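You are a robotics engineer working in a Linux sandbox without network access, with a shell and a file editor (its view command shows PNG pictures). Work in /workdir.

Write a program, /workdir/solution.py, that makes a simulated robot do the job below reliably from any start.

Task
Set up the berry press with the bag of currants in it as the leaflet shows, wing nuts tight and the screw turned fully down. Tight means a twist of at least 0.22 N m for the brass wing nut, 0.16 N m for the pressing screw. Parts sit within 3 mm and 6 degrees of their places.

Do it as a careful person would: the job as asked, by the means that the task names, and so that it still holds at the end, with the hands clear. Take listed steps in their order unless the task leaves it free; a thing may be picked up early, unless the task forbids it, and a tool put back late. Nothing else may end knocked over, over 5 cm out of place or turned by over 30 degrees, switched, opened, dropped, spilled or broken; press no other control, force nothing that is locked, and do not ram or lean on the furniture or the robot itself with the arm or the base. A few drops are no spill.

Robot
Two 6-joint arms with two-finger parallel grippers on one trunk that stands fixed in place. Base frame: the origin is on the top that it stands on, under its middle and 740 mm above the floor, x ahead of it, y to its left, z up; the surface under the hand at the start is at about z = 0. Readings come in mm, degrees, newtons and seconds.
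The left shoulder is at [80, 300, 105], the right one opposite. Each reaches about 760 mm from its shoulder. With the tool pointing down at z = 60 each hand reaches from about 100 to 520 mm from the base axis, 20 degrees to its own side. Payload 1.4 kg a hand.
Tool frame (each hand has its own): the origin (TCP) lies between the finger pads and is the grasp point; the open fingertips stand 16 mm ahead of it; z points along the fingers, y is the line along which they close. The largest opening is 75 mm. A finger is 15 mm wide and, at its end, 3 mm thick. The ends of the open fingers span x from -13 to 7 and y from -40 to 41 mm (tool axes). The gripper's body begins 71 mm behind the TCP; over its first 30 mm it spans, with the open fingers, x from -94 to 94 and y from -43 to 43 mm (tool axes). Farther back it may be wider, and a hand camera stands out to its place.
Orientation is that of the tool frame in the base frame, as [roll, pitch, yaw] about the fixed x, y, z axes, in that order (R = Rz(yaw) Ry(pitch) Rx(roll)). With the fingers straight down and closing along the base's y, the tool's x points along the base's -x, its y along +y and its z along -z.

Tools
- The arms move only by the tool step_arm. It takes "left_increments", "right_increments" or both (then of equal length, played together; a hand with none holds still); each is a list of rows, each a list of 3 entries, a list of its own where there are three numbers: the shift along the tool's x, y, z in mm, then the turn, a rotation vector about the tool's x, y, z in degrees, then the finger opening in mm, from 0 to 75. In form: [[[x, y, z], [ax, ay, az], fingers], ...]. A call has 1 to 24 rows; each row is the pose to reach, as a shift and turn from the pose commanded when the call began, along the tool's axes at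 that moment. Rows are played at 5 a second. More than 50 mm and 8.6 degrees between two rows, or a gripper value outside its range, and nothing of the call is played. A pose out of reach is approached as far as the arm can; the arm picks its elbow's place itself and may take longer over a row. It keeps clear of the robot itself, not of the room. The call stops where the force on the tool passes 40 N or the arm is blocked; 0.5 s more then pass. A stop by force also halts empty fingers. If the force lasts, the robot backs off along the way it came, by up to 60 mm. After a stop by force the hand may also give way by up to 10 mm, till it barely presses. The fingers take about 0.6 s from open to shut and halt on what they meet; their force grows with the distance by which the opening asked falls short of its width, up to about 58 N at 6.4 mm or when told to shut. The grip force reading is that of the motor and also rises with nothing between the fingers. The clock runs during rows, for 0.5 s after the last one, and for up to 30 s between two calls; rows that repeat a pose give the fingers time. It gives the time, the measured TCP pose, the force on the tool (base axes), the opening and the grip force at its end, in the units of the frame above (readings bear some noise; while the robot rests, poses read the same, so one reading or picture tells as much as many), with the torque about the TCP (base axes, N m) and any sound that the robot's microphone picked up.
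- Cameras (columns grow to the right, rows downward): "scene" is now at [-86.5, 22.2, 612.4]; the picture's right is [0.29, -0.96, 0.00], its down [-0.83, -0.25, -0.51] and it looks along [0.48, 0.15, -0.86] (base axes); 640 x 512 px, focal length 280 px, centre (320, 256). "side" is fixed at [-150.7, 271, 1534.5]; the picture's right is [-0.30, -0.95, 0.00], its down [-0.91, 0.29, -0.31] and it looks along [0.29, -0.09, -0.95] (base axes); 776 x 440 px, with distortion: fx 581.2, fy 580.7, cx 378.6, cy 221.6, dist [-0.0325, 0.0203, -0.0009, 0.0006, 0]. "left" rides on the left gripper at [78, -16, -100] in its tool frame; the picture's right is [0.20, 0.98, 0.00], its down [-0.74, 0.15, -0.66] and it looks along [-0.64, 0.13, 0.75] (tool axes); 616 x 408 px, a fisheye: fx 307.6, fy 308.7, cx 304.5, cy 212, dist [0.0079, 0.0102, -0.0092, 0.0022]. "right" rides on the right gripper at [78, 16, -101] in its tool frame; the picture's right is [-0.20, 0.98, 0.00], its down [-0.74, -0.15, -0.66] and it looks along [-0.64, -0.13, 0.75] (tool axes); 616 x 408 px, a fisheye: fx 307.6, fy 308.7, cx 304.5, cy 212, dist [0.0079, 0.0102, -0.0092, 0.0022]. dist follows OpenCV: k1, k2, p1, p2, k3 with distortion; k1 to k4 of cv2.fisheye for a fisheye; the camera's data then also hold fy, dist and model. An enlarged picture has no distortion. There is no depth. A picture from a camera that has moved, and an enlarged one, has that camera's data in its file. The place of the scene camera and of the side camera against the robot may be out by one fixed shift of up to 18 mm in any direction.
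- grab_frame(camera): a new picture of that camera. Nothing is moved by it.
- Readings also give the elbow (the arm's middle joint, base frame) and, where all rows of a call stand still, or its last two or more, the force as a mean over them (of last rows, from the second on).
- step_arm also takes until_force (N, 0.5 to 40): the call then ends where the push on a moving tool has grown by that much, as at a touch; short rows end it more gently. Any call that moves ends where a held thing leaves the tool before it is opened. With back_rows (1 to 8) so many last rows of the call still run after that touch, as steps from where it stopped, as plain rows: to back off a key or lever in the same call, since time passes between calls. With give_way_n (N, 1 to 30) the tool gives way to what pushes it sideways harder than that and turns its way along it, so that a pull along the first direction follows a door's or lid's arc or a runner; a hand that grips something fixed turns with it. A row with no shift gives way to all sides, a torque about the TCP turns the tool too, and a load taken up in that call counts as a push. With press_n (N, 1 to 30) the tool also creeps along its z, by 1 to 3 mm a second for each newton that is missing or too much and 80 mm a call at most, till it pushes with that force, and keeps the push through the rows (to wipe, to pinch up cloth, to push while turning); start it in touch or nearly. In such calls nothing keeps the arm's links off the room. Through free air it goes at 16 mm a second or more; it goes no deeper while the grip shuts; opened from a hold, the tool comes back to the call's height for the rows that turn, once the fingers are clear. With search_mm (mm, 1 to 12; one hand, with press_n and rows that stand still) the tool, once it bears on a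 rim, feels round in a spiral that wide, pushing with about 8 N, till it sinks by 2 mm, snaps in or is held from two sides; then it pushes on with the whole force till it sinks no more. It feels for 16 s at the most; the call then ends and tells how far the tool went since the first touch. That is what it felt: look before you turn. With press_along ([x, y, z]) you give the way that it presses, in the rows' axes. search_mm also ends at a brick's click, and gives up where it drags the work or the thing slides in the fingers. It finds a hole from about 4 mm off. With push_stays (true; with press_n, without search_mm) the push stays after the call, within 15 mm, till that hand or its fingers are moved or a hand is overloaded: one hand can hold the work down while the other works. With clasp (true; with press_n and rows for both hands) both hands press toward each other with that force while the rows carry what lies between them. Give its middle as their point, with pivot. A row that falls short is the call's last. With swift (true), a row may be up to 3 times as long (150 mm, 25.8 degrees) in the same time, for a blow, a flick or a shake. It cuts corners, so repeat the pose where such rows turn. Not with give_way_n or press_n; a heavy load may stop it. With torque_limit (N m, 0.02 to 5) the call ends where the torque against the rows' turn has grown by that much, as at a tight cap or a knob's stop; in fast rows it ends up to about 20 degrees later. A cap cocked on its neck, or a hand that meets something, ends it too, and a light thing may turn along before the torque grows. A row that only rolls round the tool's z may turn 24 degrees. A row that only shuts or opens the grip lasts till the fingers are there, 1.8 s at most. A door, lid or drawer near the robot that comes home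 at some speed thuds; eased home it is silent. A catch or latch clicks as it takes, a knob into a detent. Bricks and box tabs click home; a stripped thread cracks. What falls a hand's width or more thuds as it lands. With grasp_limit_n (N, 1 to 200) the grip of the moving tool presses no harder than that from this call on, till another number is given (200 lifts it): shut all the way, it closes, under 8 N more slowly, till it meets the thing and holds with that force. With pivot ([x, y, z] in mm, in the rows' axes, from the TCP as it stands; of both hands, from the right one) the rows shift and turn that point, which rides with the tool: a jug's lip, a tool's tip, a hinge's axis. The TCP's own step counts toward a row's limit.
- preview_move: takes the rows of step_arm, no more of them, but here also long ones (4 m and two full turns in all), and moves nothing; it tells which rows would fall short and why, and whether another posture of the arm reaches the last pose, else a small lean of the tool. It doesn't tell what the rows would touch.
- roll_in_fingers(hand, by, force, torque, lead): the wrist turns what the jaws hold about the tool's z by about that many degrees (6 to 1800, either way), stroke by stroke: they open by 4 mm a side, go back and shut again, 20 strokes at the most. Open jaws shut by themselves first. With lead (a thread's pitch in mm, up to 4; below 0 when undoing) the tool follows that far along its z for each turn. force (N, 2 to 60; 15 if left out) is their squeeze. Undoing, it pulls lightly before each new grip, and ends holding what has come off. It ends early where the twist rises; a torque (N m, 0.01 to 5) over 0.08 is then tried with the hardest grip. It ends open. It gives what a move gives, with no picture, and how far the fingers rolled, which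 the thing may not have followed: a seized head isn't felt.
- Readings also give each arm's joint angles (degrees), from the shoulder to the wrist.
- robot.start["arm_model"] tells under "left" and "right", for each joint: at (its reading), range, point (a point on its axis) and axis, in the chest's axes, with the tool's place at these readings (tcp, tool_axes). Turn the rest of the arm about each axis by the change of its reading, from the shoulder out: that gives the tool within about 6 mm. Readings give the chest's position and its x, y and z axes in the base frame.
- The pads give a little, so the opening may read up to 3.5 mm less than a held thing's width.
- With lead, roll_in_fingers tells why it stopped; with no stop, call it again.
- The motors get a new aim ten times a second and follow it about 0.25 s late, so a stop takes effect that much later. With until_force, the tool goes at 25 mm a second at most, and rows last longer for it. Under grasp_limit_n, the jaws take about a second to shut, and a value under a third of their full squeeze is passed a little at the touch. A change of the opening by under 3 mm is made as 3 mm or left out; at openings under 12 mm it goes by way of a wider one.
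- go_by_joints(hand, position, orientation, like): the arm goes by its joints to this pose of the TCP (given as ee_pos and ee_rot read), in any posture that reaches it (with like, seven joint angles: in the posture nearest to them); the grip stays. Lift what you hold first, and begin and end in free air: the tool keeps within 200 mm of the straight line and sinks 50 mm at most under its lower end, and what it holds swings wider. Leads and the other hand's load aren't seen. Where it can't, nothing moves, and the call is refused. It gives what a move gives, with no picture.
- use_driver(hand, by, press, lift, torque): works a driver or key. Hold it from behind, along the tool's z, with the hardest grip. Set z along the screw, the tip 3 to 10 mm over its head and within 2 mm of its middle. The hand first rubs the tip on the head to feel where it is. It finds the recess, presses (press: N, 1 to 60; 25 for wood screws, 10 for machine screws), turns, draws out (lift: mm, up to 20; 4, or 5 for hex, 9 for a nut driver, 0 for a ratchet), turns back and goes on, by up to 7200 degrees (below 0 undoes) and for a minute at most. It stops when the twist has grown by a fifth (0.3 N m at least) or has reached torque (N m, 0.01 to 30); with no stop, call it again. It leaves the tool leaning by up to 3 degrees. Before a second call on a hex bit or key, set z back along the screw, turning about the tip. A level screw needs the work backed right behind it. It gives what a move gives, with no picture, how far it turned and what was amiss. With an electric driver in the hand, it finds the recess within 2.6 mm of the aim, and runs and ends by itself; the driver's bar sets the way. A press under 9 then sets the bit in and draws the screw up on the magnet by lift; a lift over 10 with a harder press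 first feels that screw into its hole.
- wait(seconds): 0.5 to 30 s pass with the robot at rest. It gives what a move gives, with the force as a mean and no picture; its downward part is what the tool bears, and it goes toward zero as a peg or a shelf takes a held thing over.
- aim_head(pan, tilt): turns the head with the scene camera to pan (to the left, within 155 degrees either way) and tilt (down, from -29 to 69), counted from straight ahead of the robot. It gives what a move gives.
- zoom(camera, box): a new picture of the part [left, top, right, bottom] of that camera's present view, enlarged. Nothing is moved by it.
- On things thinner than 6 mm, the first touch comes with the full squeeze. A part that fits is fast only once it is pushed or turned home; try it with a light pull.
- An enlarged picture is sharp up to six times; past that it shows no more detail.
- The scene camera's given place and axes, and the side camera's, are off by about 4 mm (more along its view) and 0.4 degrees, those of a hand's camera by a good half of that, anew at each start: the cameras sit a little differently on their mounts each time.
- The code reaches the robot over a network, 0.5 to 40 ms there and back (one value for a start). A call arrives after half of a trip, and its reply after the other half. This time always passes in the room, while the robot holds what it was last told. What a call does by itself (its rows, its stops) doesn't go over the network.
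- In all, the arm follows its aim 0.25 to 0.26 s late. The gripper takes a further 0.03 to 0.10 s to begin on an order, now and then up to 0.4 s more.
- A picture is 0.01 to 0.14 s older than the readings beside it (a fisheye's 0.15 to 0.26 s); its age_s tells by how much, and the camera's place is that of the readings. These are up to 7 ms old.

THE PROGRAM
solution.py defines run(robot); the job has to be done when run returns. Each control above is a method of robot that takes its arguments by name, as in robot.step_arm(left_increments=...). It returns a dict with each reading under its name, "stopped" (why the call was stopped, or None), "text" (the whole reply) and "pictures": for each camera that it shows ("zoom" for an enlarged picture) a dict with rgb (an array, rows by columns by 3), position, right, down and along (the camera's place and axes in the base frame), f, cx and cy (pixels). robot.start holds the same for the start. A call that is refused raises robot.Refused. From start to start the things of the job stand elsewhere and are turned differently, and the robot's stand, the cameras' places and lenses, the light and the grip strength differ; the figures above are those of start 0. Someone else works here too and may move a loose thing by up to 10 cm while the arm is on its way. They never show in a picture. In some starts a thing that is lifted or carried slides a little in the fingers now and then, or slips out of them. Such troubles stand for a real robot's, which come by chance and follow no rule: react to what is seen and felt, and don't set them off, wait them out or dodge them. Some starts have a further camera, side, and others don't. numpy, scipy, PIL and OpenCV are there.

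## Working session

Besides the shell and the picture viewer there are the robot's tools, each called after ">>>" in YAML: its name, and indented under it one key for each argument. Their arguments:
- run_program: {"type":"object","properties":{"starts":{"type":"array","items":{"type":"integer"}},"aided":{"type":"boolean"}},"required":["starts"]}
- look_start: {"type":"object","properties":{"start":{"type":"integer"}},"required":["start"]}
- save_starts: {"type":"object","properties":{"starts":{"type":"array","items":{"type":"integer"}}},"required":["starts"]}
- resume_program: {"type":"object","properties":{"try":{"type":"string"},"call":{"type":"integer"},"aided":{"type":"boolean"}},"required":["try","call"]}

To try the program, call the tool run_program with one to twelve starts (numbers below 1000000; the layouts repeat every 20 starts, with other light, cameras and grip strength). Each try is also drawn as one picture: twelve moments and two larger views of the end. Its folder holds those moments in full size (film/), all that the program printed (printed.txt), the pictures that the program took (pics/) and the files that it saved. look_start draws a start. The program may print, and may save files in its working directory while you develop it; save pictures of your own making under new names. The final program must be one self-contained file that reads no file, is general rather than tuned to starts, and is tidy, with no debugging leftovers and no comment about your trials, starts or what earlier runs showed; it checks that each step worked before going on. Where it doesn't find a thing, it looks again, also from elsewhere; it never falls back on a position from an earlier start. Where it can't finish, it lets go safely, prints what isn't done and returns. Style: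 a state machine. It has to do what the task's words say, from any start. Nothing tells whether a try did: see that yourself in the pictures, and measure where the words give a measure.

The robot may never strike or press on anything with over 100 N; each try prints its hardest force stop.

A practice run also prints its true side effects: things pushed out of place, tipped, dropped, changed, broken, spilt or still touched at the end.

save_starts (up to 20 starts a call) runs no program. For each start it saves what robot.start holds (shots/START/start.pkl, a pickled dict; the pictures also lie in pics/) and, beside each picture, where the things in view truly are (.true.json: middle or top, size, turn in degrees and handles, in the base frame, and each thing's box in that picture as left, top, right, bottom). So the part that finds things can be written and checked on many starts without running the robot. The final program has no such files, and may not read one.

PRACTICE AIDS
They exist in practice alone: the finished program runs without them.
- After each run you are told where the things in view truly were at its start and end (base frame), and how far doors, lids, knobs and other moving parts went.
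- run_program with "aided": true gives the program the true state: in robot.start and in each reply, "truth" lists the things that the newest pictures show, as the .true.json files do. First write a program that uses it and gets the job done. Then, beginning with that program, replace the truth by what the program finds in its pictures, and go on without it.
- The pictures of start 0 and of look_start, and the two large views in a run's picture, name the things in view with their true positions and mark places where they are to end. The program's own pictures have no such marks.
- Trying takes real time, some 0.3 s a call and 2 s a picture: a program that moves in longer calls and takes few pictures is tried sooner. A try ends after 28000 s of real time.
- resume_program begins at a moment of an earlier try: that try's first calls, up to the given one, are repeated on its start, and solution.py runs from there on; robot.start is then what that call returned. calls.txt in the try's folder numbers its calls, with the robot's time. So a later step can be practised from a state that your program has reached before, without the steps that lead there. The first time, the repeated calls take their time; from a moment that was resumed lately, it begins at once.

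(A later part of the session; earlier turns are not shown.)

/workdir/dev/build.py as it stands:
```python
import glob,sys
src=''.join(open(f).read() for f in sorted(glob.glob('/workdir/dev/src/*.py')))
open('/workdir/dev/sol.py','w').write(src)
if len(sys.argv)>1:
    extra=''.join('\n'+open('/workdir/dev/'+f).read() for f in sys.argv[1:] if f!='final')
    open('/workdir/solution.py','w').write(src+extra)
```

```bash
cd /workdir/dev && sed -n 1,432p src/i_job.py
```

```text
# ---------------------------------------------------------------------------------- the job

SLIP = np.array([1.5, 0.2, 1.5, 0.5, 3, 0.5])
SETTLING = np.array([1.5, 1.5, 2, 1, 1, 1])
PLACE_SHIFT, PLACE_TURN, LUG_MISS = 2.4, 4.5, 1.7
STRAY, HINDRANCE, LEAST_JOINT_ROOM = 6, 16, 4
NUT_TWIST, SCREW_TWIST = 0.36, 0.3
MOST_ATTEMPTS, MOST_TROUBLES, MOST_CORRECTIONS = 30, 9, 2
WRISTS = ((0, 0), (40, 70), (-40, 70), (-40, -70), (40, -70))
SET_DOWN = (Stop(25),)
CORRECTION = (Stop(1), Stop(0.8, 0.9, guided=False))


class Job:
    """The state machine. Each state is a method that returns the next one."""

    def __init__(self, robot):
        self.belief = Belief()
        self.rig = Rig(robot, self.belief)
        self.eyes = Eyes(self.rig)
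        self.done = {}
        self.attempts, self.troubles, self.corrections = Counter(), Counter(), Counter()
        self.name = self.move = self.way = self.hand = self.turning = self.held_gap = self.origin = None
        self.banned = []

    @property
    def step(self):
        return next((step for step in STEPS if step.title not in self.done), None)

    @property
    def kind(self):
        return self.name.split()[0]

    @property
    def title(self):
        return self.step.title if self.step else "end"

    def run(self):
        state = self.begin
        while state:
            if state in (self.plan, self.hunt):
                self.attempts[self.title] += 1
                if self.attempts[self.title] > MOST_ATTEMPTS:
                    state = self.give_up
            try:
                state = state()
            except (Trouble, self.rig.robot.Refused, np.linalg.LinAlgError) as trouble:
                state = self.react(state, trouble)

    def react(self, state, trouble):
        print(f"{self.title}: {trouble}")
        self.troubles[self.title] += 1
        if state == self.finish:
            return self.report
        if state == self.give_up or self.step is None:
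            return self.finish
        if self.troubles[self.title] > MOST_TROUBLES:
            return self.give_up
        return self.recover if "press" in self.belief.places else self.survey

    # ---- finding things

    def begin(self):
        for hand in SIDE:
            self.rig.travel(hand, [self.belief.joints[hand] - (0, 30, 0, 0, 0, 0), park_joints(hand)], [ROW_SHIFT] * 2)
        return self.survey

    def survey(self):
        self.eyes.survey()
        if "press" not in self.belief.places or not self.eyes.glance("press"):
            raise Trouble("the press is not to be seen")
        return self.calibrate

    def calibrate(self):
        """Learn each arm's errors by looking at the press in different postures."""
        for hand, wrist in itertools.product(SIDE, WRISTS):
            if picture := self.look_from(hand, self.belief.middle("press"), 270, wrist):
                self.eyes.measure(picture, "press")
        return self.sweep

    def lookouts(self):
        """Where each hand looks for missing things, and from how far: behind the press, then all over its side."""
        press = self.belief.pose("press")[:3, 3] * (1, 1, 0)
        for hand in reversed(SIDE):
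            yield hand, press + np.multiply(BEHIND_PRESS, (1, SIDE[hand], 0)), 250
            yield from ((hand, np.array([x, y * SIDE[hand], 0]), 330) for x, y in SWEEP)

    def sweep(self):
        """Make sure with the hands' cameras of what the head has seen poorly, and look for what it has not found."""
        for name in sorted(self.eyes.doubtful & self.belief.places.keys()):
            self.confirm(name, False)
        for hand, point, distance in self.lookouts():
            if self.belief.missing and (picture := self.look_from(hand, point, distance)):
                self.eyes.take_stock(picture, point)
                self.eyes.identify_missing([self.eyes.top_view(picture, point, 170)])
        return self.plan

    def hunt(self):
        """The part is not where it was thought to be. It may have fallen into its place, or gone with the holder."""
        if self.belief.places[self.name].parent == "holder":
            self.name = "holder"
        over_seat = norm((inv(self.step.seat) @ self.belief.relative(self.name, "press"))[:2, 3]) < 40
        self.belief.forget(self.name)
        return self.audit if over_seat and self.seek_seated() else self.search

    def search(self):
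        """Look for the missing part: from several sides where it was last seen, then farther and farther off."""
        centre = self.belief.last_seen.get(self.name, self.belief.middle("press")) * (1, 1, 0)
        near, far = hands_near(centre)
        lookouts = [(near, centre, 330), ("scene", centre), (near, centre, 330, WRISTS[1]),
                    (near, centre, 330, WRISTS[3]), (far, centre, 330)]
        lookouts += sorted([*self.lookouts(), *(("scene", np.array([x, y, 0])) for x, y in TILES)],
                           key=lambda lookout: norm(lookout[1] - centre))
        for camera, point, *stance in lookouts:
            if camera == "scene":
                self.park()
            picture = self.look_from(camera, point, *stance) if stance else self.rig.close_up(point + (0, 0, 20), 250)
            if picture:
                self.eyes.take_stock(picture, point)
                if self.name in self.belief.places or self.eyes.discover(self.name, picture, point):
                    self.eyes.identify_missing([self.eyes.top_view(picture, point, 180)])
                    if self.confirm(self.name, self.belief.places[self.name].parent == "table" and self.name in PARTS):
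                        return self.audit
        self.belief.last_seen[self.name] = centre
        raise Trouble(f"the {self.kind} is not to be seen")

    def confirm(self, name, fallen, retry=True):
        """Look closely, from two sides, at a thing that seems to be found. Says if it is there; else forgets it.

        It may lie otherwise than it seemed from afar, so it is then sought once more in the last close picture.
        """
        doubt, seen = LEANING if fallen else on_top(2, 3) * (self.belief.places[name].parent == "table"), []
        hands, wrists = hands_near(self.belief.middle(name)), (WRISTS[2], WRISTS[4], WRISTS[0])
        for distance, hand, wrist in itertools.product((250, 190, 330), hands, wrists):
            if sum(seen) == 2 or len(seen) == 3:
                break
            if picture := self.look_from(hand, self.belief.middle(name), distance, wrist):
                self.eyes.follow(picture, name, None, doubt / 3 if any(seen) else doubt)
                self.eyes.mistaken(picture, name, fallen)
                seen.append(self.eyes.credit(picture, name, self.eyes.match(picture, name)[0]) > GOOD_MATCH)
        stable = Surroundings(self.belief, name).support(self.belief.pose(name), 8)
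        if stable and sum(seen) >= np.clip(len(seen), 1, 2):
            return True
        self.belief.forget(name)
        found = retry and picture and self.eyes.discover(name, picture, self.belief.last_seen[name] * (1, 1, 0))
        return found and self.confirm(name, name in PARTS, False)

    def audit(self):
        """The part is found. See if it is in its place, and if the basket has kept its own."""
        if self.nearly_seated(self.name) and not self.step.travel:
            self.done[self.title] = self.name
        titles = [title for title, name in self.done.items() if name.startswith(("half", "pin"))]
        picture = titles and self.overlook(self.belief.middle("press"))
        for title in sorted(titles, key=self.done.get):
            if not self.watch(picture, self.done[title]) and "front pin" not in self.done:
                self.name = self.done.pop(title)
                return self.hunt
        return self.plan

    def look_from(self, hand, point, distance, wrist=WRISTS[0]):
        """A picture of a point from above, between a hand's open fingers. None if the hand can't get there."""
        joints = viewpoint(self.belief, hand, point, distance, wrist)
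        if joints is None:
            return None
        self.take_hand(hand)
        self.rig.go(hand, joints, above_all=True)
        if self.rig.asked_gap[hand] < WIDE_OPEN:
            self.rig.grip(hand, WIDE_OPEN)
        return self.rig.picture(hand)

    def overlook(self, point):
        """A picture from above of a point of the press."""
        point = (*point[:2], max(point[2] + 20, 120))
        picture = self.look_from(self.hand, point, 230) or self.look_from(other_hand(self.hand), point, 230)
        return picture or self.rig.picture(self.hand)

    def seek_seated(self):
        """Look from above for the part in its place. Says if it is there."""
        picture = self.overlook((self.anchor() @ self.step.seat)[:3, 3])
        self.eyes.measure(picture, "press")
        yaws = np.arange(0, 180, 30) if kind_of(self.name).period == 180 else [0]
        heights = np.arange(PIN_SHAFT // 4 * 4 * (self.kind == "pin"), -self.step.travel - 2, -4)
        offsets = list((shift(z=heights)[:, None] @ turn(Z, yaws)).reshape(-1, 4, 4))
        if self.kind in ("bag", "disc"):
            offsets += [kind_of(self.name).lying(turn(Z, way) @ turn(X, tilt) @ turn(Z, -way))
                        for way in range(0, 360, 45) for tilt in (9, 18, 27)]
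        return self.find_seated(picture, np.array(offsets), FAIR_MATCH)

    def take_hand(self, hand):
        """Work with this hand from now on, the other being out of the way."""
        self.rig.park(other_hand(hand))
        self.hand = hand

    def park(self):
        for hand in SIDE:
            self.rig.park(hand)

    # ---- choosing a move

    def misfit(self, title):
        """The motion, in the press's axes, from a step's nearest seat to where its part is."""
        seats = next(step.seats for step in STEPS if step.title == title)
        pose = self.belief.relative(self.done[title], "press")
        return pose @ inv(seats[abs(wrap(yaw_of(seats) - yaw_of(pose))).argmin()])

    def anchor(self, guided=True):
        """The axes in which the present step's seat is given: the press's, moved along with the guides."""
        pivot = shift(*self.step.seat[:3, 3])
        errors = [untwist(inv(pivot) @ self.misfit(guide) @ pivot) for guide in self.step.guides if guided]
        error = twist(np.mean(errors or [np.zeros(6)], 0) * self.step.shares)
        return self.belief.pose("press") @ pivot @ error @ inv(pivot)

    def target(self, stop):
        """The pose of the part at a stop of its way."""
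        base = self.anchor(stop.guided or self.step.title == "right half") if self.move.final else HERE
        return base @ stop.offset @ self.move.seat

    def nearly_seated(self, name):
        """Whether a part is so near the present step's seat that it only has to be set right."""
        step, pose = self.step, inv(self.step.seat) @ self.belief.relative(name, "press")
        return (name.startswith(step.kind) and -step.travel - 6 < pose[2, 3] < step.way[1].up
                and norm(pose[:2, 3]) < (30 if step.kind == "half" else 9)
                and tilt_of(pose) < (2.5 if step.kind in ("grid", "half") else 15)
                and (step.kind != "half" or abs(yaw_of(pose)) < 45))

    def plan(self):
        self.review()
        step = self.step
        if step is None:
            return self.finish
        names = [name for name in PARTS if name.startswith(step.kind) and name not in self.done.values()]
        known = [name for name in names if name in self.belief.places]
        if not known:
            self.name = "holder" if "holder" in self.belief.missing else names[0]
            return self.search
        seated = [name for name in known if self.nearly_seated(name)]
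        if seated and step.travel:
            self.name = seated[0]
            return self.prepare_nut if step.kind == "nut" else self.prepare_screw
        self.way = CORRECTION if seated else step.way
        seats = self.anchor() @ step.seats
        if seated:
            turned = abs(wrap(yaw_of(seats) - yaw_of(self.belief.pose(seated[0]))))
            seats = seats[turned <= max(turned.min(), 20)]
        offsets = self.anchor() @ np.array([stop.offset for stop in self.way]) @ inv(self.anchor())
        for slack in (0,) if seated else (0, 4, 8)[:3 - self.troubles[step.title] % 3]:
            moves = {name: plan_move(self.belief, name, offsets @ seats[:, None], bool(seated), self.banned, slack)
                     for name in seated or known}
            if any(moves.values()):
                break
        else:
            if seated and self.corrections[step.title]:
                self.done[step.title] = seated[0]
                return self.plan
            self.name = known[self.attempts[step.title] % len(known)]
            return self.shove
        self.name = min(filter(moves.get, moves), key=lambda name: moves[name].cost)
        self.move = moves[self.name]
        if self.move.final:
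            self.move.seat = inv(self.way[-1].offset) @ inv(self.anchor()) @ self.move.seat
        else:
            self.way = SET_DOWN
        place = self.belief.places[self.name]
        place.remainder = place.remainder @ self.move.symmetry
        self.take_hand(self.move.hand)
        return self.approach

    def shove(self):
        """No hand can take the part as it lies. Push it to where there is more room."""
        loose = self.belief.places[self.name].parent == "table"
        found = loose and plan_shove(self.belief, self.name, self.attempts[self.title])
        if not found:
            raise Trouble(f"no hand can take the {self.kind} to its place")
        hand, tools = found
        self.take_hand(hand)
        self.rig.asked_gap[hand] = 0
        self.rig.go(hand, self.belief.joints_for(hand, tools[0]))
        if self.look_at_pick(1):
            self.rig.glide(hand, tools[2], 40)
            self.rig.line(hand, self.rig.readings_for(hand, tools[3:]), 25, until_force=HINDRANCE)
            pushed = (self.belief.pose(hand) - tools[2])[:3, 3] * (1, 1, 0)
            self.rig.line(hand, shift(*-12 * pushed / (norm(pushed) + 1)) @ shift(z=[0, 45]) @ self.rig.read[hand], 40)
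            self.belief.put(self.name, "table", shift(*pushed) @ self.belief.pose(self.name), LEANING)
        return self.hunt

    # ---- picking up

    def grasping(self, distance=0):
        return back_off(self.belief.pose(self.name) @ self.move.grasp.tool, distance, self.move.grasp.rise)

    def look_at_pick(self, doubt=0, picture=None):
        """Measure the part that is about to be taken, and what it stands in. Says if it was seen."""
        picture = picture or self.rig.picture(self.hand)
        parent = self.belief.places[self.name].parent
        if parent != "table":
            seen = self.eyes.measure(picture, parent, on_top(doubt, doubt) * (parent == "holder"))
            return self.eyes.measure(picture, self.name) or (seen and parent == "press")
        return self.eyes.follow(picture, self.name, on_top(doubt, doubt), LEANING)

    def approach(self):
        self.rig.asked_gap[self.hand] = self.move.grasp.opening
        self.rig.go(self.hand, self.belief.joints_for(self.hand, self.grasping(HOVER)))
        picture = self.rig.picture(self.hand)
        if not self.look_at_pick(3, picture):
            return self.hunt
        if self.belief.places[self.name].parent == "table" and self.eyes.mistaken(picture, self.name):
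            raise Trouble(f"the {self.kind} is turned otherwise than it seemed")
        return self.grasp

    def grasp(self):
        hand, grasp = self.hand, self.move.grasp
        self.rig.glide(hand, self.grasping(18), 40)
        if not self.look_at_pick(0.5):
            return self.hunt
        for _ in range(4):
            self.rig.glide(hand, self.grasping(), 30)
            self.look_at_pick()
            miss = norm(self.grasping()[:3, 3] - self.belief.pose(hand)[:3, 3])
            if miss < 1.5 or norm(self.rig.force(hand)) > HINDRANCE:
                break
        if miss > STRAY:
            raise Trouble(f"the {hand} hand does not get to the {self.kind}")
        gap = self.rig.grip(hand, 0, 3, grasp_limit_n=kind_of(self.name).squeeze)
        if not (self.gripping() if grasp.rough else grasp.width - 4.5 < gap < grasp.width + 3.5):
            raise Trouble(f"the fingers shut to {gap:.0f} mm, not on the {self.kind}")
        self.belief.hand_on(self.name, hand, inv(grasp.tool), (1, 0, 1, 0, 1, grasp.round), (0.5, 0.3, 0.5, 1, 1, 1),
                            inv(grasp.tool) @ grasp.frame)
        self.origin = self.belief.pose(hand)
        if self.way is CORRECTION:
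            self.look(SLIP)
            return self.fit
        self.rig.nudge(hand, (0, 0, self.move.lift), 50)
        self.look(SLIP)
        return self.carry

    # ---- putting down

    def gripping(self):
        return self.rig.gap[self.hand] > min(self.move.grasp.width - 4, 5)

    def watch(self, picture, name):
        """Measure a part that has been put in its place. The basket is light, and a touch may swing it."""
        most = on_top(4, 4) if name.startswith(("half", "pin")) else on_top(1, 1)
        return self.eyes.follow(picture, name, on_top(0.3, 0.2), most)

    def look(self, doubt):
        """Measure the held part in the fingers, and what it goes to."""
        if not self.gripping():
            raise Trouble(f"the {self.kind} has slipped out of the fingers")
        picture = self.rig.picture(self.hand)
        if self.move.final and norm(self.belief.relative(self.name, "press")[:2, 3]) < 130:
            self.eyes.measure(picture, "press")
            for guide in self.step.guides:
                self.watch(picture, self.done[guide])
        return self.eyes.follow(picture, self.name, doubt, 4 * SLIP)

    def placing(self, stop, deeper=0):
        return shift(z=-deeper) @ self.target(stop) @ self.belief.relative(self.hand, self.name)

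    def miss(self, stop):
        """How far the foot of the part is from a stop: sideways, and its highest point upward."""
        kind = kind_of(self.name)
        foot = kind.shape.corners[kind.shape.corners[:, 2] < 1]
        misses = apply(self.belief.pose(self.name), foot) - apply(self.target(stop), foot)
        return norm(misses[:, :2]).max() if kind.period else norm(misses[:, :2].mean(0)), misses[:, 2].mean()

    def hindered(self):
        """Whether the held part has run into something, which pushes on the tool or prises the fingers apart."""
        return norm(self.rig.force(self.hand)) > HINDRANCE or self.rig.gap[self.hand] > self.held_gap + 1.5

    def steer(self, stop):
        """Bring the held part to a stop, looking and correcting. Says if it got there."""
        for attempt in range(10):
            self.rig.glide(self.hand, self.placing(stop), 30, stop.hop)
            if not self.look(SLIP / 4):
                return False
            sideways, upward = self.miss(stop)
            if max(sideways, abs(upward) / 2) < stop.tolerance * (1 + 0.08 * attempt):
                return True
            if self.hindered() or attempt and sideways > 1.5 * STRAY:
                break
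        return stop is self.way[-1] and sideways < STRAY and upward < 2.5

    def push(self, stop):
        """Lower the held part to a stop, along whatever guides it. Says if it got there."""
        for deeper in (0, 2.5, 5):
            if self.miss(stop)[1] > min(deeper, 2.5) - stop.beyond:
                aim = self.rig.readings_for(self.hand, self.placing(stop, stop.beyond + deeper))
                self.rig.line(self.hand, aim, stop.speed, until_force=stop.force)
                self.look(SLIP / 3)
        if self.miss(stop)[1] > 2.5 and self.troubles[self.title] % 2:
            self.rig.feel(self.hand)
            self.look(SLIP)
        sideways, upward = self.miss(stop)
        return sideways < STRAY and upward <= 2.5

    def held_grasp(self):
        """The grasp as it has turned out."""
        grasp = self.move.grasp
        return replace(grasp, frame=self.belief.relative(self.hand, self.name) @ inv(grasp.tool) @ grasp.frame)

    def turn_seat(self):
        """Take that turn of the seat which best suits the arm as the part now lies in the fingers."""
        tracks = self.anchor() @ np.array([stop.offset for stop in self.way]) @ self.step.seats[:, None]
        costs = stances(self.belief, self.hand, tracks, [self.held_grasp()], Room(self.belief, self.hand))[:, 0]
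        if np.isfinite(costs).any():
            self.move.seat = self.step.seats[costs.argmin()]

    def carry(self):
        postures = self.belief.joints_for(self.hand, np.array([self.placing(stop) for stop in self.way]))
        if self.move.final and joint_room(postures).min() < LEAST_JOINT_ROOM:
            self.turn_seat()
        self.rig.go(self.hand, self.belief.joints_for(self.hand, self.placing(self.way[0])))
        seen = self.look(SLIP)
        if not self.move.final:
            return self.set_down
        if not seen:
            raise Trouble(f"the {self.kind} is not to be seen in the fingers")
        return self.fit

    def lower(self):
        """Lower the held part on to the table, or as near to it as the hand gets."""
        height = kind_of(self.name).bottom(self.belief.pose(self.name))
        self.rig.nudge(self.hand, (0, 0, -height), 25, until_force=HINDRANCE)

    def set_down(self):
        self.lower()
        self.look(SLIP / 3)
        return self.release
```

```bash
cd /workdir/dev && cp -r src src_bak14 && python3 build.py final && python3 unused.py; awk 'length>120' ../solution.py | head; wc ../solution.py; grep -n -E "open\(|pickle|np\.load|imwrite|truth|LOG|dbg|debug|print\(" ../solution.py; grep -n -i -E "start [0-9]|trial|earlier run|layout" ../solution.py; head -60 ../solution.py
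```

```text
  2755  15801 135974 ../solution.py
2071:        print(f"{self.title}: {trouble}")
2751:        print("Not done: " + ", ".join(undone) if undone else "The press is set up.")
"""Set up the berry press with its bag of currants, in the order of the leaflet.

The things are found by matching models of their edges to the cameras' pictures. One Kalman
filter holds their places together with the errors of both arms and of the cameras. A planner
picks the hand, the grasp and the way, and a state machine works through the leaflet and checks
each step before it goes on. Lengths are in mm and angles in degrees.
"""
import itertools
from collections import Counter
from dataclasses import dataclass, field, replace
from functools import cache, cached_property

import cv2
import numpy as np
from scipy.linalg import block_diag
from scipy.sparse.csgraph import dijkstra
from scipy.spatial import ConvexHull, cKDTree
from scipy.spatial.transform import Rotation

# ---------------------------------------------------------------------------------- poses

X, Y, Z = range(3)
HERE = np.eye(4)


def shift(x=0.0, y=0.0, z=0.0):
    x, y, z = np.broadcast_arrays(x, y, z)
    pose = np.zeros(x.shape + (4, 4)) + HERE
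    pose[..., :3, 3] = np.stack([x, y, z], -1)
    return pose


def turn(axis, degrees):
    angle = np.radians(degrees)
    pose = np.zeros(np.shape(angle) + (4, 4)) + HERE
    i, j = (axis + 1) % 3, (axis + 2) % 3
    pose[..., i, i] = pose[..., j, j] = np.cos(angle)
    pose[..., j, i] = np.sin(angle)
    pose[..., i, j] = -pose[..., j, i]
    return pose


def twist(vector):
    """The pose of six numbers: a shift and a rotation vector."""
    vector = np.asarray(vector, float)
    pose = shift(vector[..., 0], vector[..., 1], vector[..., 2])
    rotation = Rotation.from_rotvec(np.radians(vector[..., 3:]).reshape(-1, 3))
    pose[..., :3, :3] = rotation.as_matrix().reshape(vector.shape[:-1] + (3, 3))
    return pose


def untwist(pose):
    rotation = Rotation.from_matrix(pose[..., :3, :3].reshape(-1, 3, 3)).as_rotvec()
    return np.concatenate([pose[..., :3, 3], np.degrees(rotation).reshape(pose.shape[:-2] + (3,))], -1)


def inv(pose):
    result = np.zeros(pose.shape) + HERE
    result[..., :3, :3] = pose[..., :3, :3].swapaxes(-1, -2)
    result[..., :3, 3:] = -result[..., :3, :3] @ pose[..., :3, 3:]
```

>>> run_program:
  starts: [123,124,125,126,127,128]

```text
start 123: the program ran to its end; ended at 1219 s after 834 calls; force stops 0; side effects: none; picture: runs/057_start123/film.png
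truly, at the start (base frame, mm): wooden drain grid middle [427.0, 254.0, 8.0], turned -73.0 degrees; stave basket half middle [264.0, 232.0, 45.0], turned 56.0 degrees; stave basket half middle [321.0, 458.0, 45.0], turned -28.0 degrees; brass-headed pin middle [192.0, -333.0, 47.0], turned -81.0 degrees; brass-headed pin middle [201.0, -388.0, 47.0], turned -81.0 degrees; tied bag of currants middle [499.0, 80.0, 37.0], turned 71.0 degrees; green pressing disc middle [219.0, -129.0, 14.0], turned -80.0 degrees; green yoke middle [434.0, -194.0, 9.0], turned -106.0 degrees; brass wing nut middle [530.0, -205.0, 11.0], turned -25.0 degrees; brass wing nut middle [207.0, 119.0, 11.0], turned -75.0 degrees; pressing screw middle [308.0, -379.0, 10.0], turned 11.0 degrees; pin holder middle [234.0, -354.0, 20.0], turned -81.0 degrees; berry press leaflet middle [694.0, 48.0, 133.0], turned -86.0 degrees; must basin middle [690.0, 530.0, 43.0], turned -90.0 degrees
truly, at the end (base frame, mm): wooden drain grid middle [351.0, 51.0, 38.0], turned -89.0 degrees; stave basket half middle [352.0, 25.0, 81.0], turned 90.0 degrees; stave basket half middle [351.0, 77.0, 81.0], turned -90.0 degrees; brass-headed pin middle [423.0, 51.0, 94.0], turned -76.0 degrees; brass-headed pin middle [279.0, 50.0, 94.0], turned 23.0 degrees; tied bag of currants middle [350.0, 51.0, 83.0], turned 84.0 degrees; green pressing disc middle [351.0, 50.0, 112.0], turned -49.0 degrees; green yoke middle [350.0, 50.0, 153.0], turned -90.0 degrees; brass wing nut middle [350.0, -50.0, 169.0], turned 35.0 degrees; brass wing nut middle [350.0, 150.0, 169.0], turned -34.0 degrees; pressing screw middle [350.0, 50.0, 170.0], turned 115.0 degrees
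back pin: the pin has slipped out of the fingers
The press is set up.

start 124: the program ran to its end; ended at 1092 s after 802 calls; force stops 0; side effects: none; picture: runs/057_start124/film.png
truly, at the start (base frame, mm): wooden drain grid middle [487.0, 546.0, 8.0], turned 178.0 degrees; stave basket half middle [221.0, 305.0, 45.0], turned 9.0 degrees; stave basket half middle [365.0, 442.0, 45.0], turned 2.0 degrees; brass-headed pin middle [371.0, -158.0, 47.0], turned -111.0 degrees; brass-headed pin middle [351.0, -210.0, 47.0], turned -111.0 degrees; tied bag of currants middle [511.0, 346.0, 37.0], turned 52.0 degrees; green pressing disc middle [130.0, 93.0, 14.0], turned -10.0 degrees; green yoke middle [537.0, -138.0, 9.0], turned 97.0 degrees; brass wing nut middle [474.0, 124.0, 11.0], turned 55.0 degrees; brass wing nut middle [504.0, 198.0, 11.0], turned -128.0 degrees; pressing screw middle [275.0, -49.0, 10.0], turned -175.0 degrees; pin holder middle [396.0, -197.0, 20.0], turned -111.0 degrees; berry press leaflet middle [699.0, 200.0, 133.0], turned -90.0 degrees
truly, at the end (base frame, mm): wooden drain grid middle [350.0, 201.0, 38.0], turned 90.0 degrees; stave basket half middle [350.0, 175.0, 81.0], turned 91.0 degrees; stave basket half middle [350.0, 228.0, 81.0], turned -90.0 degrees; brass-headed pin middle [277.0, 200.0, 94.0], turned -74.0 degrees; brass-headed pin middle [422.0, 201.0, 94.0], turned -31.0 degrees; tied bag of currants middle [351.0, 200.0, 83.0], turned 51.0 degrees; green pressing disc middle [350.0, 200.0, 112.0], turned 39.0 degrees; green yoke middle [350.0, 200.0, 153.0], turned 90.0 degrees; brass wing nut middle [350.0, 100.0, 169.0], turned -39.0 degrees; brass wing nut middle [350.0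, 300.0, 169.0], turned 175.0 degrees; pressing screw middle [350.0, 200.0, 170.0], turned 136.0 degrees
yoke: the yoke does not go into its place
The press is set up.

start 125: the program ran to its end; ended at 1222 s after 900 calls; force stops 0; side effects: none; picture: runs/057_start125/film.png
truly, at the start (base frame, mm): wooden drain grid middle [469.0, 412.0, 8.0], turned -70.0 degrees; stave basket half middle [261.0, 145.0, 45.0], turned -51.0 degrees; stave basket half middle [307.0, 370.0, 45.0], turned -1.0 degrees; brass-headed pin middle [213.0, -395.0, 47.0], turned -94.0 degrees; brass-headed pin middle [209.0, -451.0, 47.0], turned -94.0 degrees; tied bag of currants middle [512.0, 154.0, 37.0], turned -143.0 degrees; green pressing disc middle [134.0, -91.0, 14.0], turned -65.0 degrees; green yoke middle [494.0, -265.0, 9.0], turned 95.0 degrees; brass wing nut middle [486.0, -102.0, 11.0], turned -30.0 degrees; brass wing nut middle [303.0, -555.0, 11.0], turned -66.0 degrees; pressing screw middle [371.0, -282.0, 10.0], turned -28.0 degrees; pin holder middle [249.0, -426.0, 20.0], turned -94.0 degrees; must basin middle [690.0, 430.0, 43.0], turned -90.0 degrees; berry press leaflet middle [707.0, -33.0, 133.0], turned -89.0 degrees
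truly, at the end (base frame, mm): wooden drain grid middle [351.0, -49.0, 38.0], turned -89.0 degrees; stave basket half middle [350.0, -23.0, 81.0], turned -90.0 degrees; stave basket half middle [350.0, -76.0, 81.0], turned 91.0 degrees; brass-headed pin middle [422.0, -49.0, 94.0], turned -16.0 degrees; brass-headed pin middle [278.0, -50.0, 94.0], turned 13.0 degrees; tied bag of currants middle [351.0, -51.0, 83.0], turned -171.0 degrees; green pressing disc middle [351.0, -49.0, 112.0], turned -63.0 degrees; green yoke middle [350.0, -50.0, 153.0], turned 90.0 degrees; brass wing nut middle [350.0, -150.0, 169.0], turned -67.0 degrees; brass wing nut middle [350.0, 50.0, 169.0], turned 68.0 degrees; pressing screw middle [350.0, -50.0, 170.0], turned 71.0 degrees
The press is set up.

start 126: the program ran to its end; ended at 1185 s after 827 calls; force stops 0; side effects: none; picture: runs/057_start126/film.png
truly, at the start (base frame, mm): wooden drain grid middle [417.0, 479.0, 8.0], turned -50.0 degrees; stave basket half middle [170.0, 334.0, 45.0], turned -11.0 degrees; stave basket half middle [238.0, 521.0, 45.0], turned -115.0 degrees; brass-headed pin middle [182.0, -124.0, 47.0], turned -102.0 degrees; brass-headed pin middle [170.0, -179.0, 47.0], turned -102.0 degrees; tied bag of currants middle [482.0, 284.0, 37.0], turned 34.0 degrees; green pressing disc middle [133.0, 114.0, 14.0], turned 6.0 degrees; green yoke middle [525.0, 45.0, 9.0], turned -70.0 degrees; brass wing nut middle [343.0, -11.0, 11.0], turned 35.0 degrees; brass wing nut middle [277.0, -42.0, 11.0], turned 43.0 degrees; pressing screw middle [416.0, -229.0, 10.0], turned 94.0 degrees; pin holder middle [214.0, -160.0, 20.0], turned -102.0 degrees
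truly, at the end (base frame, mm): wooden drain grid middle [350.0, 150.0, 38.0], turned -90.0 degrees; stave basket half middle [350.0, 123.0, 81.0], turned 91.0 degrees; stave basket half middle [350.0, 176.0, 81.0], turned -90.0 degrees; brass-headed pin middle [278.0, 149.0, 94.0], turned -65.0 degrees; brass-headed pin middle [423.0, 150.0, 94.0], turned -44.0 degrees; tied bag of currants middle [350.0, 150.0, 83.0], turned 33.0 degrees; green pressing disc middle [350.0, 150.0, 112.0], turned 38.0 degrees; green yoke middle [350.0, 150.0, 153.0], turned -90.0 degrees; brass wing nut middle [350.0, 50.0, 169.0], turned 34.0 degrees; brass wing nut middle [350.0, 250.0, 169.0], turned 68.0 degrees; pressing screw middle [350.0, 150.0, 170.0], turned 113.0 degrees
right nut: the nut does not go into its place
The press is set up.

start 127: the program ran to its end; ended at 1101 s after 760 calls; force stops 0; side effects: none; picture: runs/057_start127/film.png
truly, at the start (base frame, mm): wooden drain grid middle [501.0, -200.0, 8.0], turned 142.0 degrees; stave basket half middle [180.0, -154.0, 45.0], turned 121.0 degrees; stave basket half middle [262.0, 71.0, 45.0], turned 80.0 degrees; brass-headed pin middle [272.0, -610.0, 47.0], turned -99.0 degrees; brass-headed pin middle [263.0, -666.0, 47.0], turned -99.0 degrees; tied bag of currants middle [484.0, 195.0, 37.0], turned -147.0 degrees; green pressing disc middle [200.0, -389.0, 14.0], turned 31.0 degrees; green yoke middle [497.0, -670.0, 9.0], turned 135.0 degrees; brass wing nut middle [378.0, -465.0, 11.0], turned -103.0 degrees; brass wing nut middle [550.0, -373.0, 11.0], turned -142.0 degrees; pressing screw middle [96.0, -614.0, 10.0], turned -101.0 degrees; pin holder middle [305.0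, -644.0, 20.0], turned -99.0 degrees; must basin middle [690.0, 230.0, 43.0], turned -90.0 degrees
truly, at the end (base frame, mm): wooden drain grid middle [350.0, -250.0, 38.0], turned -91.0 degrees; stave basket half middle [349.0, -276.0, 81.0], turned 90.0 degrees; stave basket half middle [350.0, -224.0, 81.0], turned -90.0 degrees; brass-headed pin middle [277.0, -249.0, 94.0], turned -45.0 degrees; brass-headed pin middle [422.0, -250.0, 94.0], turned -46.0 degrees; tied bag of currants middle [350.0, -250.0, 83.0], turned 114.0 degrees; green pressing disc middle [349.0, -250.0, 112.0], turned 122.0 degrees; green yoke middle [350.0, -249.0, 153.0], turned -90.0 degrees; brass wing nut middle [350.0, -350.0, 169.0], turned -40.0 degrees; brass wing nut middle [350.0, -150.0, 169.0], turned -155.0 degrees; pressing screw middle [350.0, -249.0, 170.0], turned 60.0 degrees
The press is set up.

start 128: the program ran to its end; ended at 1121 s after 808 calls; force stops 0; side effects: none; picture: runs/057_start128/film.png
truly, at the start (base frame, mm): wooden drain grid middle [337.0, 670.0, 8.0], turned -154.0 degrees; stave basket half middle [186.0, 283.0, 45.0], turned -21.0 degrees; stave basket half middle [135.0, 536.0, 45.0], turned -110.0 degrees; brass-headed pin middle [288.0, -124.0, 47.0], turned -118.0 degrees; brass-headed pin middle [262.0, -173.0, 47.0], turned -118.0 degrees; tied bag of currants middle [425.0, 478.0, 37.0], turned -101.0 degrees; green pressing disc middle [247.0, 53.0, 14.0], turned 152.0 degrees; green yoke middle [414.0, -119.0, 9.0], turned -89.0 degrees; brass wing nut middle [154.0, -79.0, 11.0], turned 145.0 degrees; brass wing nut middle [441.0, 85.0, 11.0], turned 136.0 degrees; pressing screw middle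 [548.0, 20.0, 10.0], turned -68.0 degrees; pin holder middle [309.0, -167.0, 20.0], turned -118.0 degrees; berry press leaflet middle [699.0, 250.0, 133.0], turned -90.0 degrees
truly, at the end (base frame, mm): wooden drain grid middle [350.0, 251.0, 38.0], turned 90.0 degrees; stave basket half middle [350.0, 224.0, 81.0], turned 89.0 degrees; stave basket half middle [350.0, 276.0, 81.0], turned -91.0 degrees; brass-headed pin middle [278.0, 250.0, 94.0], turned -58.0 degrees; brass-headed pin middle [422.0, 249.0, 94.0], turned -58.0 degrees; tied bag of currants middle [350.0, 251.0, 83.0], turned -151.0 degrees; green pressing disc middle [350.0, 250.0, 112.0], turned -179.0 degrees; green yoke middle [350.0, 249.0, 153.0], turned -90.0 degrees; brass wing nut middle [350.0, 150.0, 169.0], turned 169.0 degrees; brass wing nut middle [350.0, 350.0, 169.0], turned 160.0 degrees; pressing screw middle [350.0, 249.0, 170.0], turned 31.0 degrees
The press is set up.
```

View /workdir/runs/057_start126/film.png

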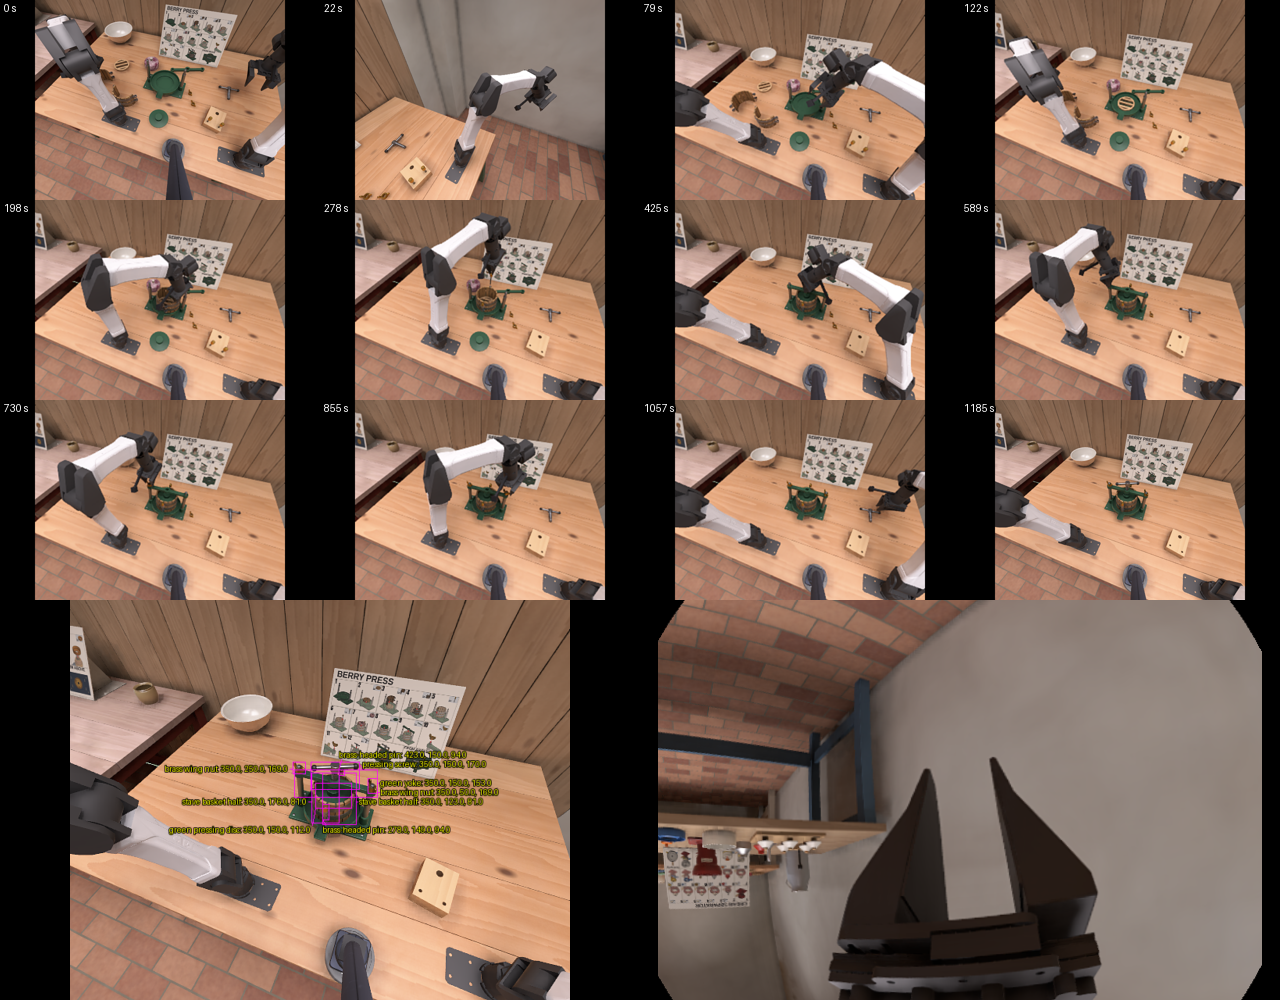

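```bash
cd /workdir/runs && for s in 123 124 125 126 127 128; do echo == $s; grep -n "roll_in" 057_start$s/calls.txt | cut -c1-220 | tail -12; done; ls 057_start126
```

```text
== 123
== 124
== 125
== 126
== 127
== 128
calls.txt
film
film.png
pics
printed.txt
solution.py
```

```bash
cd /workdir/runs && tail -30 057_start126/calls.txt | cut -c1-260; sed -n 524,760p /workdir/dev/src/i_job.py
```

```text
798 1149.8 s step_arm
799 1149.8 s grab_frame
800 1151.1 s step_arm
801 1152.5 s step_arm
802 1153.6 s step_arm
803 1153.6 s grab_frame
804 1154.9 s step_arm
805 1156.0 s step_arm
806 1157.2 s step_arm
807 1157.2 s grab_frame
808 1158.5 s step_arm
809 1159.7 s step_arm
810 1161.6 s step_arm
811 1161.6 s grab_frame
812 1164.1 s step_arm
813 1165.0 s step_arm
814 1166.0 s step_arm
815 1166.9 s step_arm
816 1167.9 s step_arm
817 1168.8 s step_arm
818 1169.8 s step_arm
819 1170.7 s step_arm
820 1171.6 s step_arm
821 1174.0 s step_arm
822 1175.7 s step_arm
823 1175.8 s grab_frame
824 1177.7 s step_arm
825 1178.8 s step_arm
826 1178.9 s grab_frame
827 1184.6 s step_arm
    def find_seated(self, picture, offsets, least=GOOD_MATCH):
        """Look for the part in its place, at these offsets from its seat. Says if it is there."""
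        poses = inv(self.belief.pose("press")) @ self.anchor() @ self.step.seat @ offsets
        sigmas = (0.5, 0.5, 1.5, 0.8, 0.8) if self.step.travel else (2.5, 2.5, 2, 3, 3)
        turning = 12 if kind_of(self.name).period else 0
        return self.eyes.choose(picture, self.name, "press", poses, (*sigmas, turning), least)

    def look_at_thread(self, afresh=False):
        picture = self.rig.picture(self.hand)
        self.eyes.measure(picture, "press")
        if afresh or not self.eyes.follow(picture, self.name, None, (0.5, 0.5, 2, 0.5, 0.5, 25)):
            yaws = yaw_of(self.belief.relative(self.name, "press")) + np.arange(0, 180, 30)
            if not self.find_seated(picture, shift(z=self.height_left() - self.step.travel) @ turn(Z, yaws)):
                raise Trouble(f"the {self.kind} is not to be seen on its thread")

    def around(self, bearings, up=0):
        """The readings for the turning tool at bearings about the threaded part."""
        centre = shift(*self.belief.pose(self.name)[:3, 3])
        return self.rig.readings_for(self.hand, self.turning.tools(centre @ shift(z=up), bearings))

    def bearing(self):
        return self.turning.bearing(self.belief.pose(self.name), self.belief.pose(self.hand))

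    def resistance(self):
        """The torque about the threaded part's axis that the tool meets in turning clockwise."""
        lever = (self.belief.pose(self.hand)[:3, 3] - self.belief.pose(self.name)[:3, 3]) / 1000
        return self.rig.reply[self.hand + "_moment"][2] + np.cross(lever, self.rig.force(self.hand))[2]

    def enter(self, bearing, gap):
        """Bring the turning tool down beside the threaded part."""
        self.take_hand(self.turning.hand)
        self.rig.grip(self.hand, gap, grasp_limit_n=10)
        self.rig.go(self.hand, solve(shoulder(self.hand), self.around(bearing, ENTRY_HEIGHT)))
        self.look_at_thread(afresh=True)
        self.rig.line(self.hand, self.around(bearing), 40)
        self.rig.settle(self.hand)
        self.look_at_thread()

    def leave(self):
        """Let go of the threaded part, and count it as done if it is down."""
        self.rig.nudge(self.hand, (0, 0, ENTRY_HEIGHT), 40)
        self.look_at_thread()
        if self.height_left() > 2.5:
            raise Trouble(f"the {self.kind} is stuck {self.height_left():.0f} mm above its seat")
        if self.kind == "screw":
            self.inspect(self.overlook(self.belief.middle("press")))
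        self.done[self.title] = self.name
        return self.plan

    def prepare_nut(self):
        self.turning = plan_strokes(self.belief, self.name, self.height_left())
        self.enter(self.turning.entry, NUT_OPENING)
        return self.wind

    def swing(self, end, stride, sink=0, **options):
        start = self.bearing()
        shares = np.r_[np.linspace(0, 1, int(abs(end - start) / stride) + 2)[1:], 1]
        return self.rig.play(self.hand, self.around(start + shares * (end - start), -sink * shares), **options)

    def wind(self):
        """One stroke: take the nut by its hub or across its wings, and swing round it."""
        hand, turning = self.hand, self.turning
        if len(turning.drags) > MOST_STROKES:
            raise Trouble("the nut turns without getting tight")
        bearings = np.arange(turning.first, turning.last, -2)
        skews = abs(wrap(bearings - yaw_of(self.belief.pose(self.name)), 180))
        start = bearings[np.argmax((skews < 18) | (skews > 82))]
        self.swing(start, 7.5)
        self.rig.settle(hand)
        self.rig.grip(hand, 0, grasp_limit_n=60)
        start, stride = self.bearing(), 2.5 if self.height_left() < 1.3 else 7.5
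        stopped = self.swing(turning.last, stride, NUT_PITCH * (start - turning.last) / 360, torque_limit=0.2)
        tight = stopped and self.height_left() < 3 and self.tighten_nut()
        if not stopped:
            turning.drags.append(self.resistance())
        self.turned(start - self.bearing(), NUT_PITCH, 5)
        self.rig.grip(hand, NUT_OPENING)
        if tight:
            self.swing(turning.entry, 7.5)
            return self.leave
        turning.drags += [0.1] * bool(stopped)
        self.look_at_thread()
        return self.wind

    def tighten_nut(self):
        """Twist on in small steps till the nut is tight. Says if it is."""
        needed = NUT_TWIST + self.turning.drag
        pivot = shift(*self.belief.pose(self.name)[:3, 3] - self.rig.offset(self.hand))
        for _ in range(14):
            if self.resistance() > needed or self.bearing() < self.turning.last - 3:
                break
            if self.rig.line(self.hand, pivot @ turn(Z, -1.5) @ inv(pivot) @ self.rig.aim[self.hand], 20):
                break
        tight = self.resistance() > needed
        self.rig.line(self.hand, self.rig.read[self.hand], 20)
        return tight

    # ---- turning the screw

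    def bar(self):
        """The bearing of that end of the screw's bar which is pushed away from the robot."""
        return self.turning.entry + wrap(yaw_of(self.belief.pose(self.name)) - self.turning.entry, 180)

    def prepare_screw(self):
        self.turning = plan_stirring(self.belief, self.name, self.height_left())
        self.enter(self.bar() + 55, 0)
        return self.stir

    def follow_bar(self):
        """Note how far the fingers have pushed the bar on."""
        ahead = wrap(yaw_of(self.belief.pose(self.name)) - self.bearing() + BAR_LEAD - 30, 180) + 30
        self.turned(max(ahead, 0), SCREW_PITCH, 4)

    def stir(self):
        """Push the screw's bar round with the shut fingers, till it holds them back."""
        turning, bearing = self.turning, self.bearing()
        for _ in range(3):
            if len(turning.drags) > MOST_STIRS:
                raise Trouble("the screw turns without getting tight")
            angles = np.linspace(0, 40 if self.height_left() < 2.5 else 60, 4)[1:]
            stopped = self.rig.play(self.hand, self.around(bearing - angles, -SCREW_PITCH * angles / 360))
            bearing -= angles[-1]
            self.follow_bar()
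            if stopped or wrap(self.bearing() - bearing) > 28:
                return self.tighten_screw
            turning.drags.append(self.resistance())
        self.look_at_thread()
        return self.stir

    def tighten_screw(self):
        """Push the bar on, away from the robot, where the fingers can't ride up on it, till the screw is tight."""
        hand = self.hand
        self.rig.line(hand, self.around(self.bearing() + 25), 40)
        self.look_at_thread()
        if abs(wrap(self.bar() + 45 - self.bearing())) > 90:
            self.rig.nudge(hand, (0, 0, ENTRY_HEIGHT), 40)
            self.enter(self.bar() + 45, 0)
        start, needed = self.bar(), SCREW_TWIST + self.turning.drag
        self.rig.line(hand, self.around(start + np.array([BAR_LEAD, 5])), 30)
        for _ in range(14):
            tangent = -turn(Z, self.bearing() - BAR_LEAD)[:3, 1]
            if self.resistance() > needed or wrap(start - self.bearing()) > 15 or self.rig.nudge(hand, 3.5 * tangent):
                break
        tight = self.resistance() > needed
        self.follow_bar()
        self.rig.line(hand, self.around(self.bearing() + 25), 40)
        if tight:
            return self.leave
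        self.turning.drags += [self.turning.drag] * 5
        self.look_at_thread()
        return self.stir

    # ---- when something has gone wrong, and at the end

    def recover(self):
        hand = self.hand
        if hand and self.belief.held_by(hand):
            if not self.gripping():
                self.rig.pause(1)
                return self.hunt
            grasp = self.move.grasp
            if not self.look(SLIP):
                self.belief.put(self.name, hand, inv(grasp.tool), 2 * SLIP, inv(grasp.tool) @ grasp.frame)
                self.look(SLIP)
            if self.way is CORRECTION:
                return self.release
            self.rig.nudge(hand, (0, 0, 15))
            skew = norm(untwist(self.belief.relative(self.name, hand) @ grasp.tool)[3:])
            firm = self.move.final and grasp.rise and skew < 12 and abs(self.rig.gap[hand] - grasp.width) < 5
            return self.carry if firm and self.troubles[self.title] % 3 else self.set_aside
        if hand and not self.rig.parked(hand):
            self.rig.relax(hand)
            self.rig.grip(hand, min(self.rig.gap[hand] + 20, WIDE_OPEN))
            self.rig.nudge(hand, (0, 0, 15))
        if self.name in self.belief.places and self.name not in self.done.values():
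            if self.move:
                self.banned.append((self.move.hand, self.move.grasp))
            self.park()
            if self.troubles[self.title] % 2 == 0 or not self.eyes.glance(self.name, on_top(3, 10)):
                return self.hunt
        return self.plan

    def set_aside(self):
        """Put the held part down on the table, to take it afresh."""
        self.banned.append((self.hand, self.move.grasp))
        move = plan_rest(self.belief, self.name, self.hand, self.held_grasp(), self.origin)
        self.move, self.way = replace(move, grasp=self.move.grasp), SET_DOWN
        return self.carry

    def give_up(self):
        if self.hand and self.belief.held_by(self.hand) and self.gripping():
            self.set_aside()
            if self.carry() == self.set_down:
                self.set_down()
                self.release()
        return self.finish

    def finish(self):
        if self.hand and self.belief.held_by(self.hand):
            if self.gripping():
                self.lower()
            self.rig.grip(self.hand, WIDE_OPEN)
            self.belief.forget(self.name)
        self.park()
        return self.report

    def report(self):
        undone = [step.title for step in STEPS
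                  if step.title not in self.done or self.astray(step, self.done[step.title]) > 3 / PLACE_SHIFT]
        print("Not done: " + ", ".join(undone) if undone else "The press is set up.")


def run(robot):
    Job(robot).run()
```

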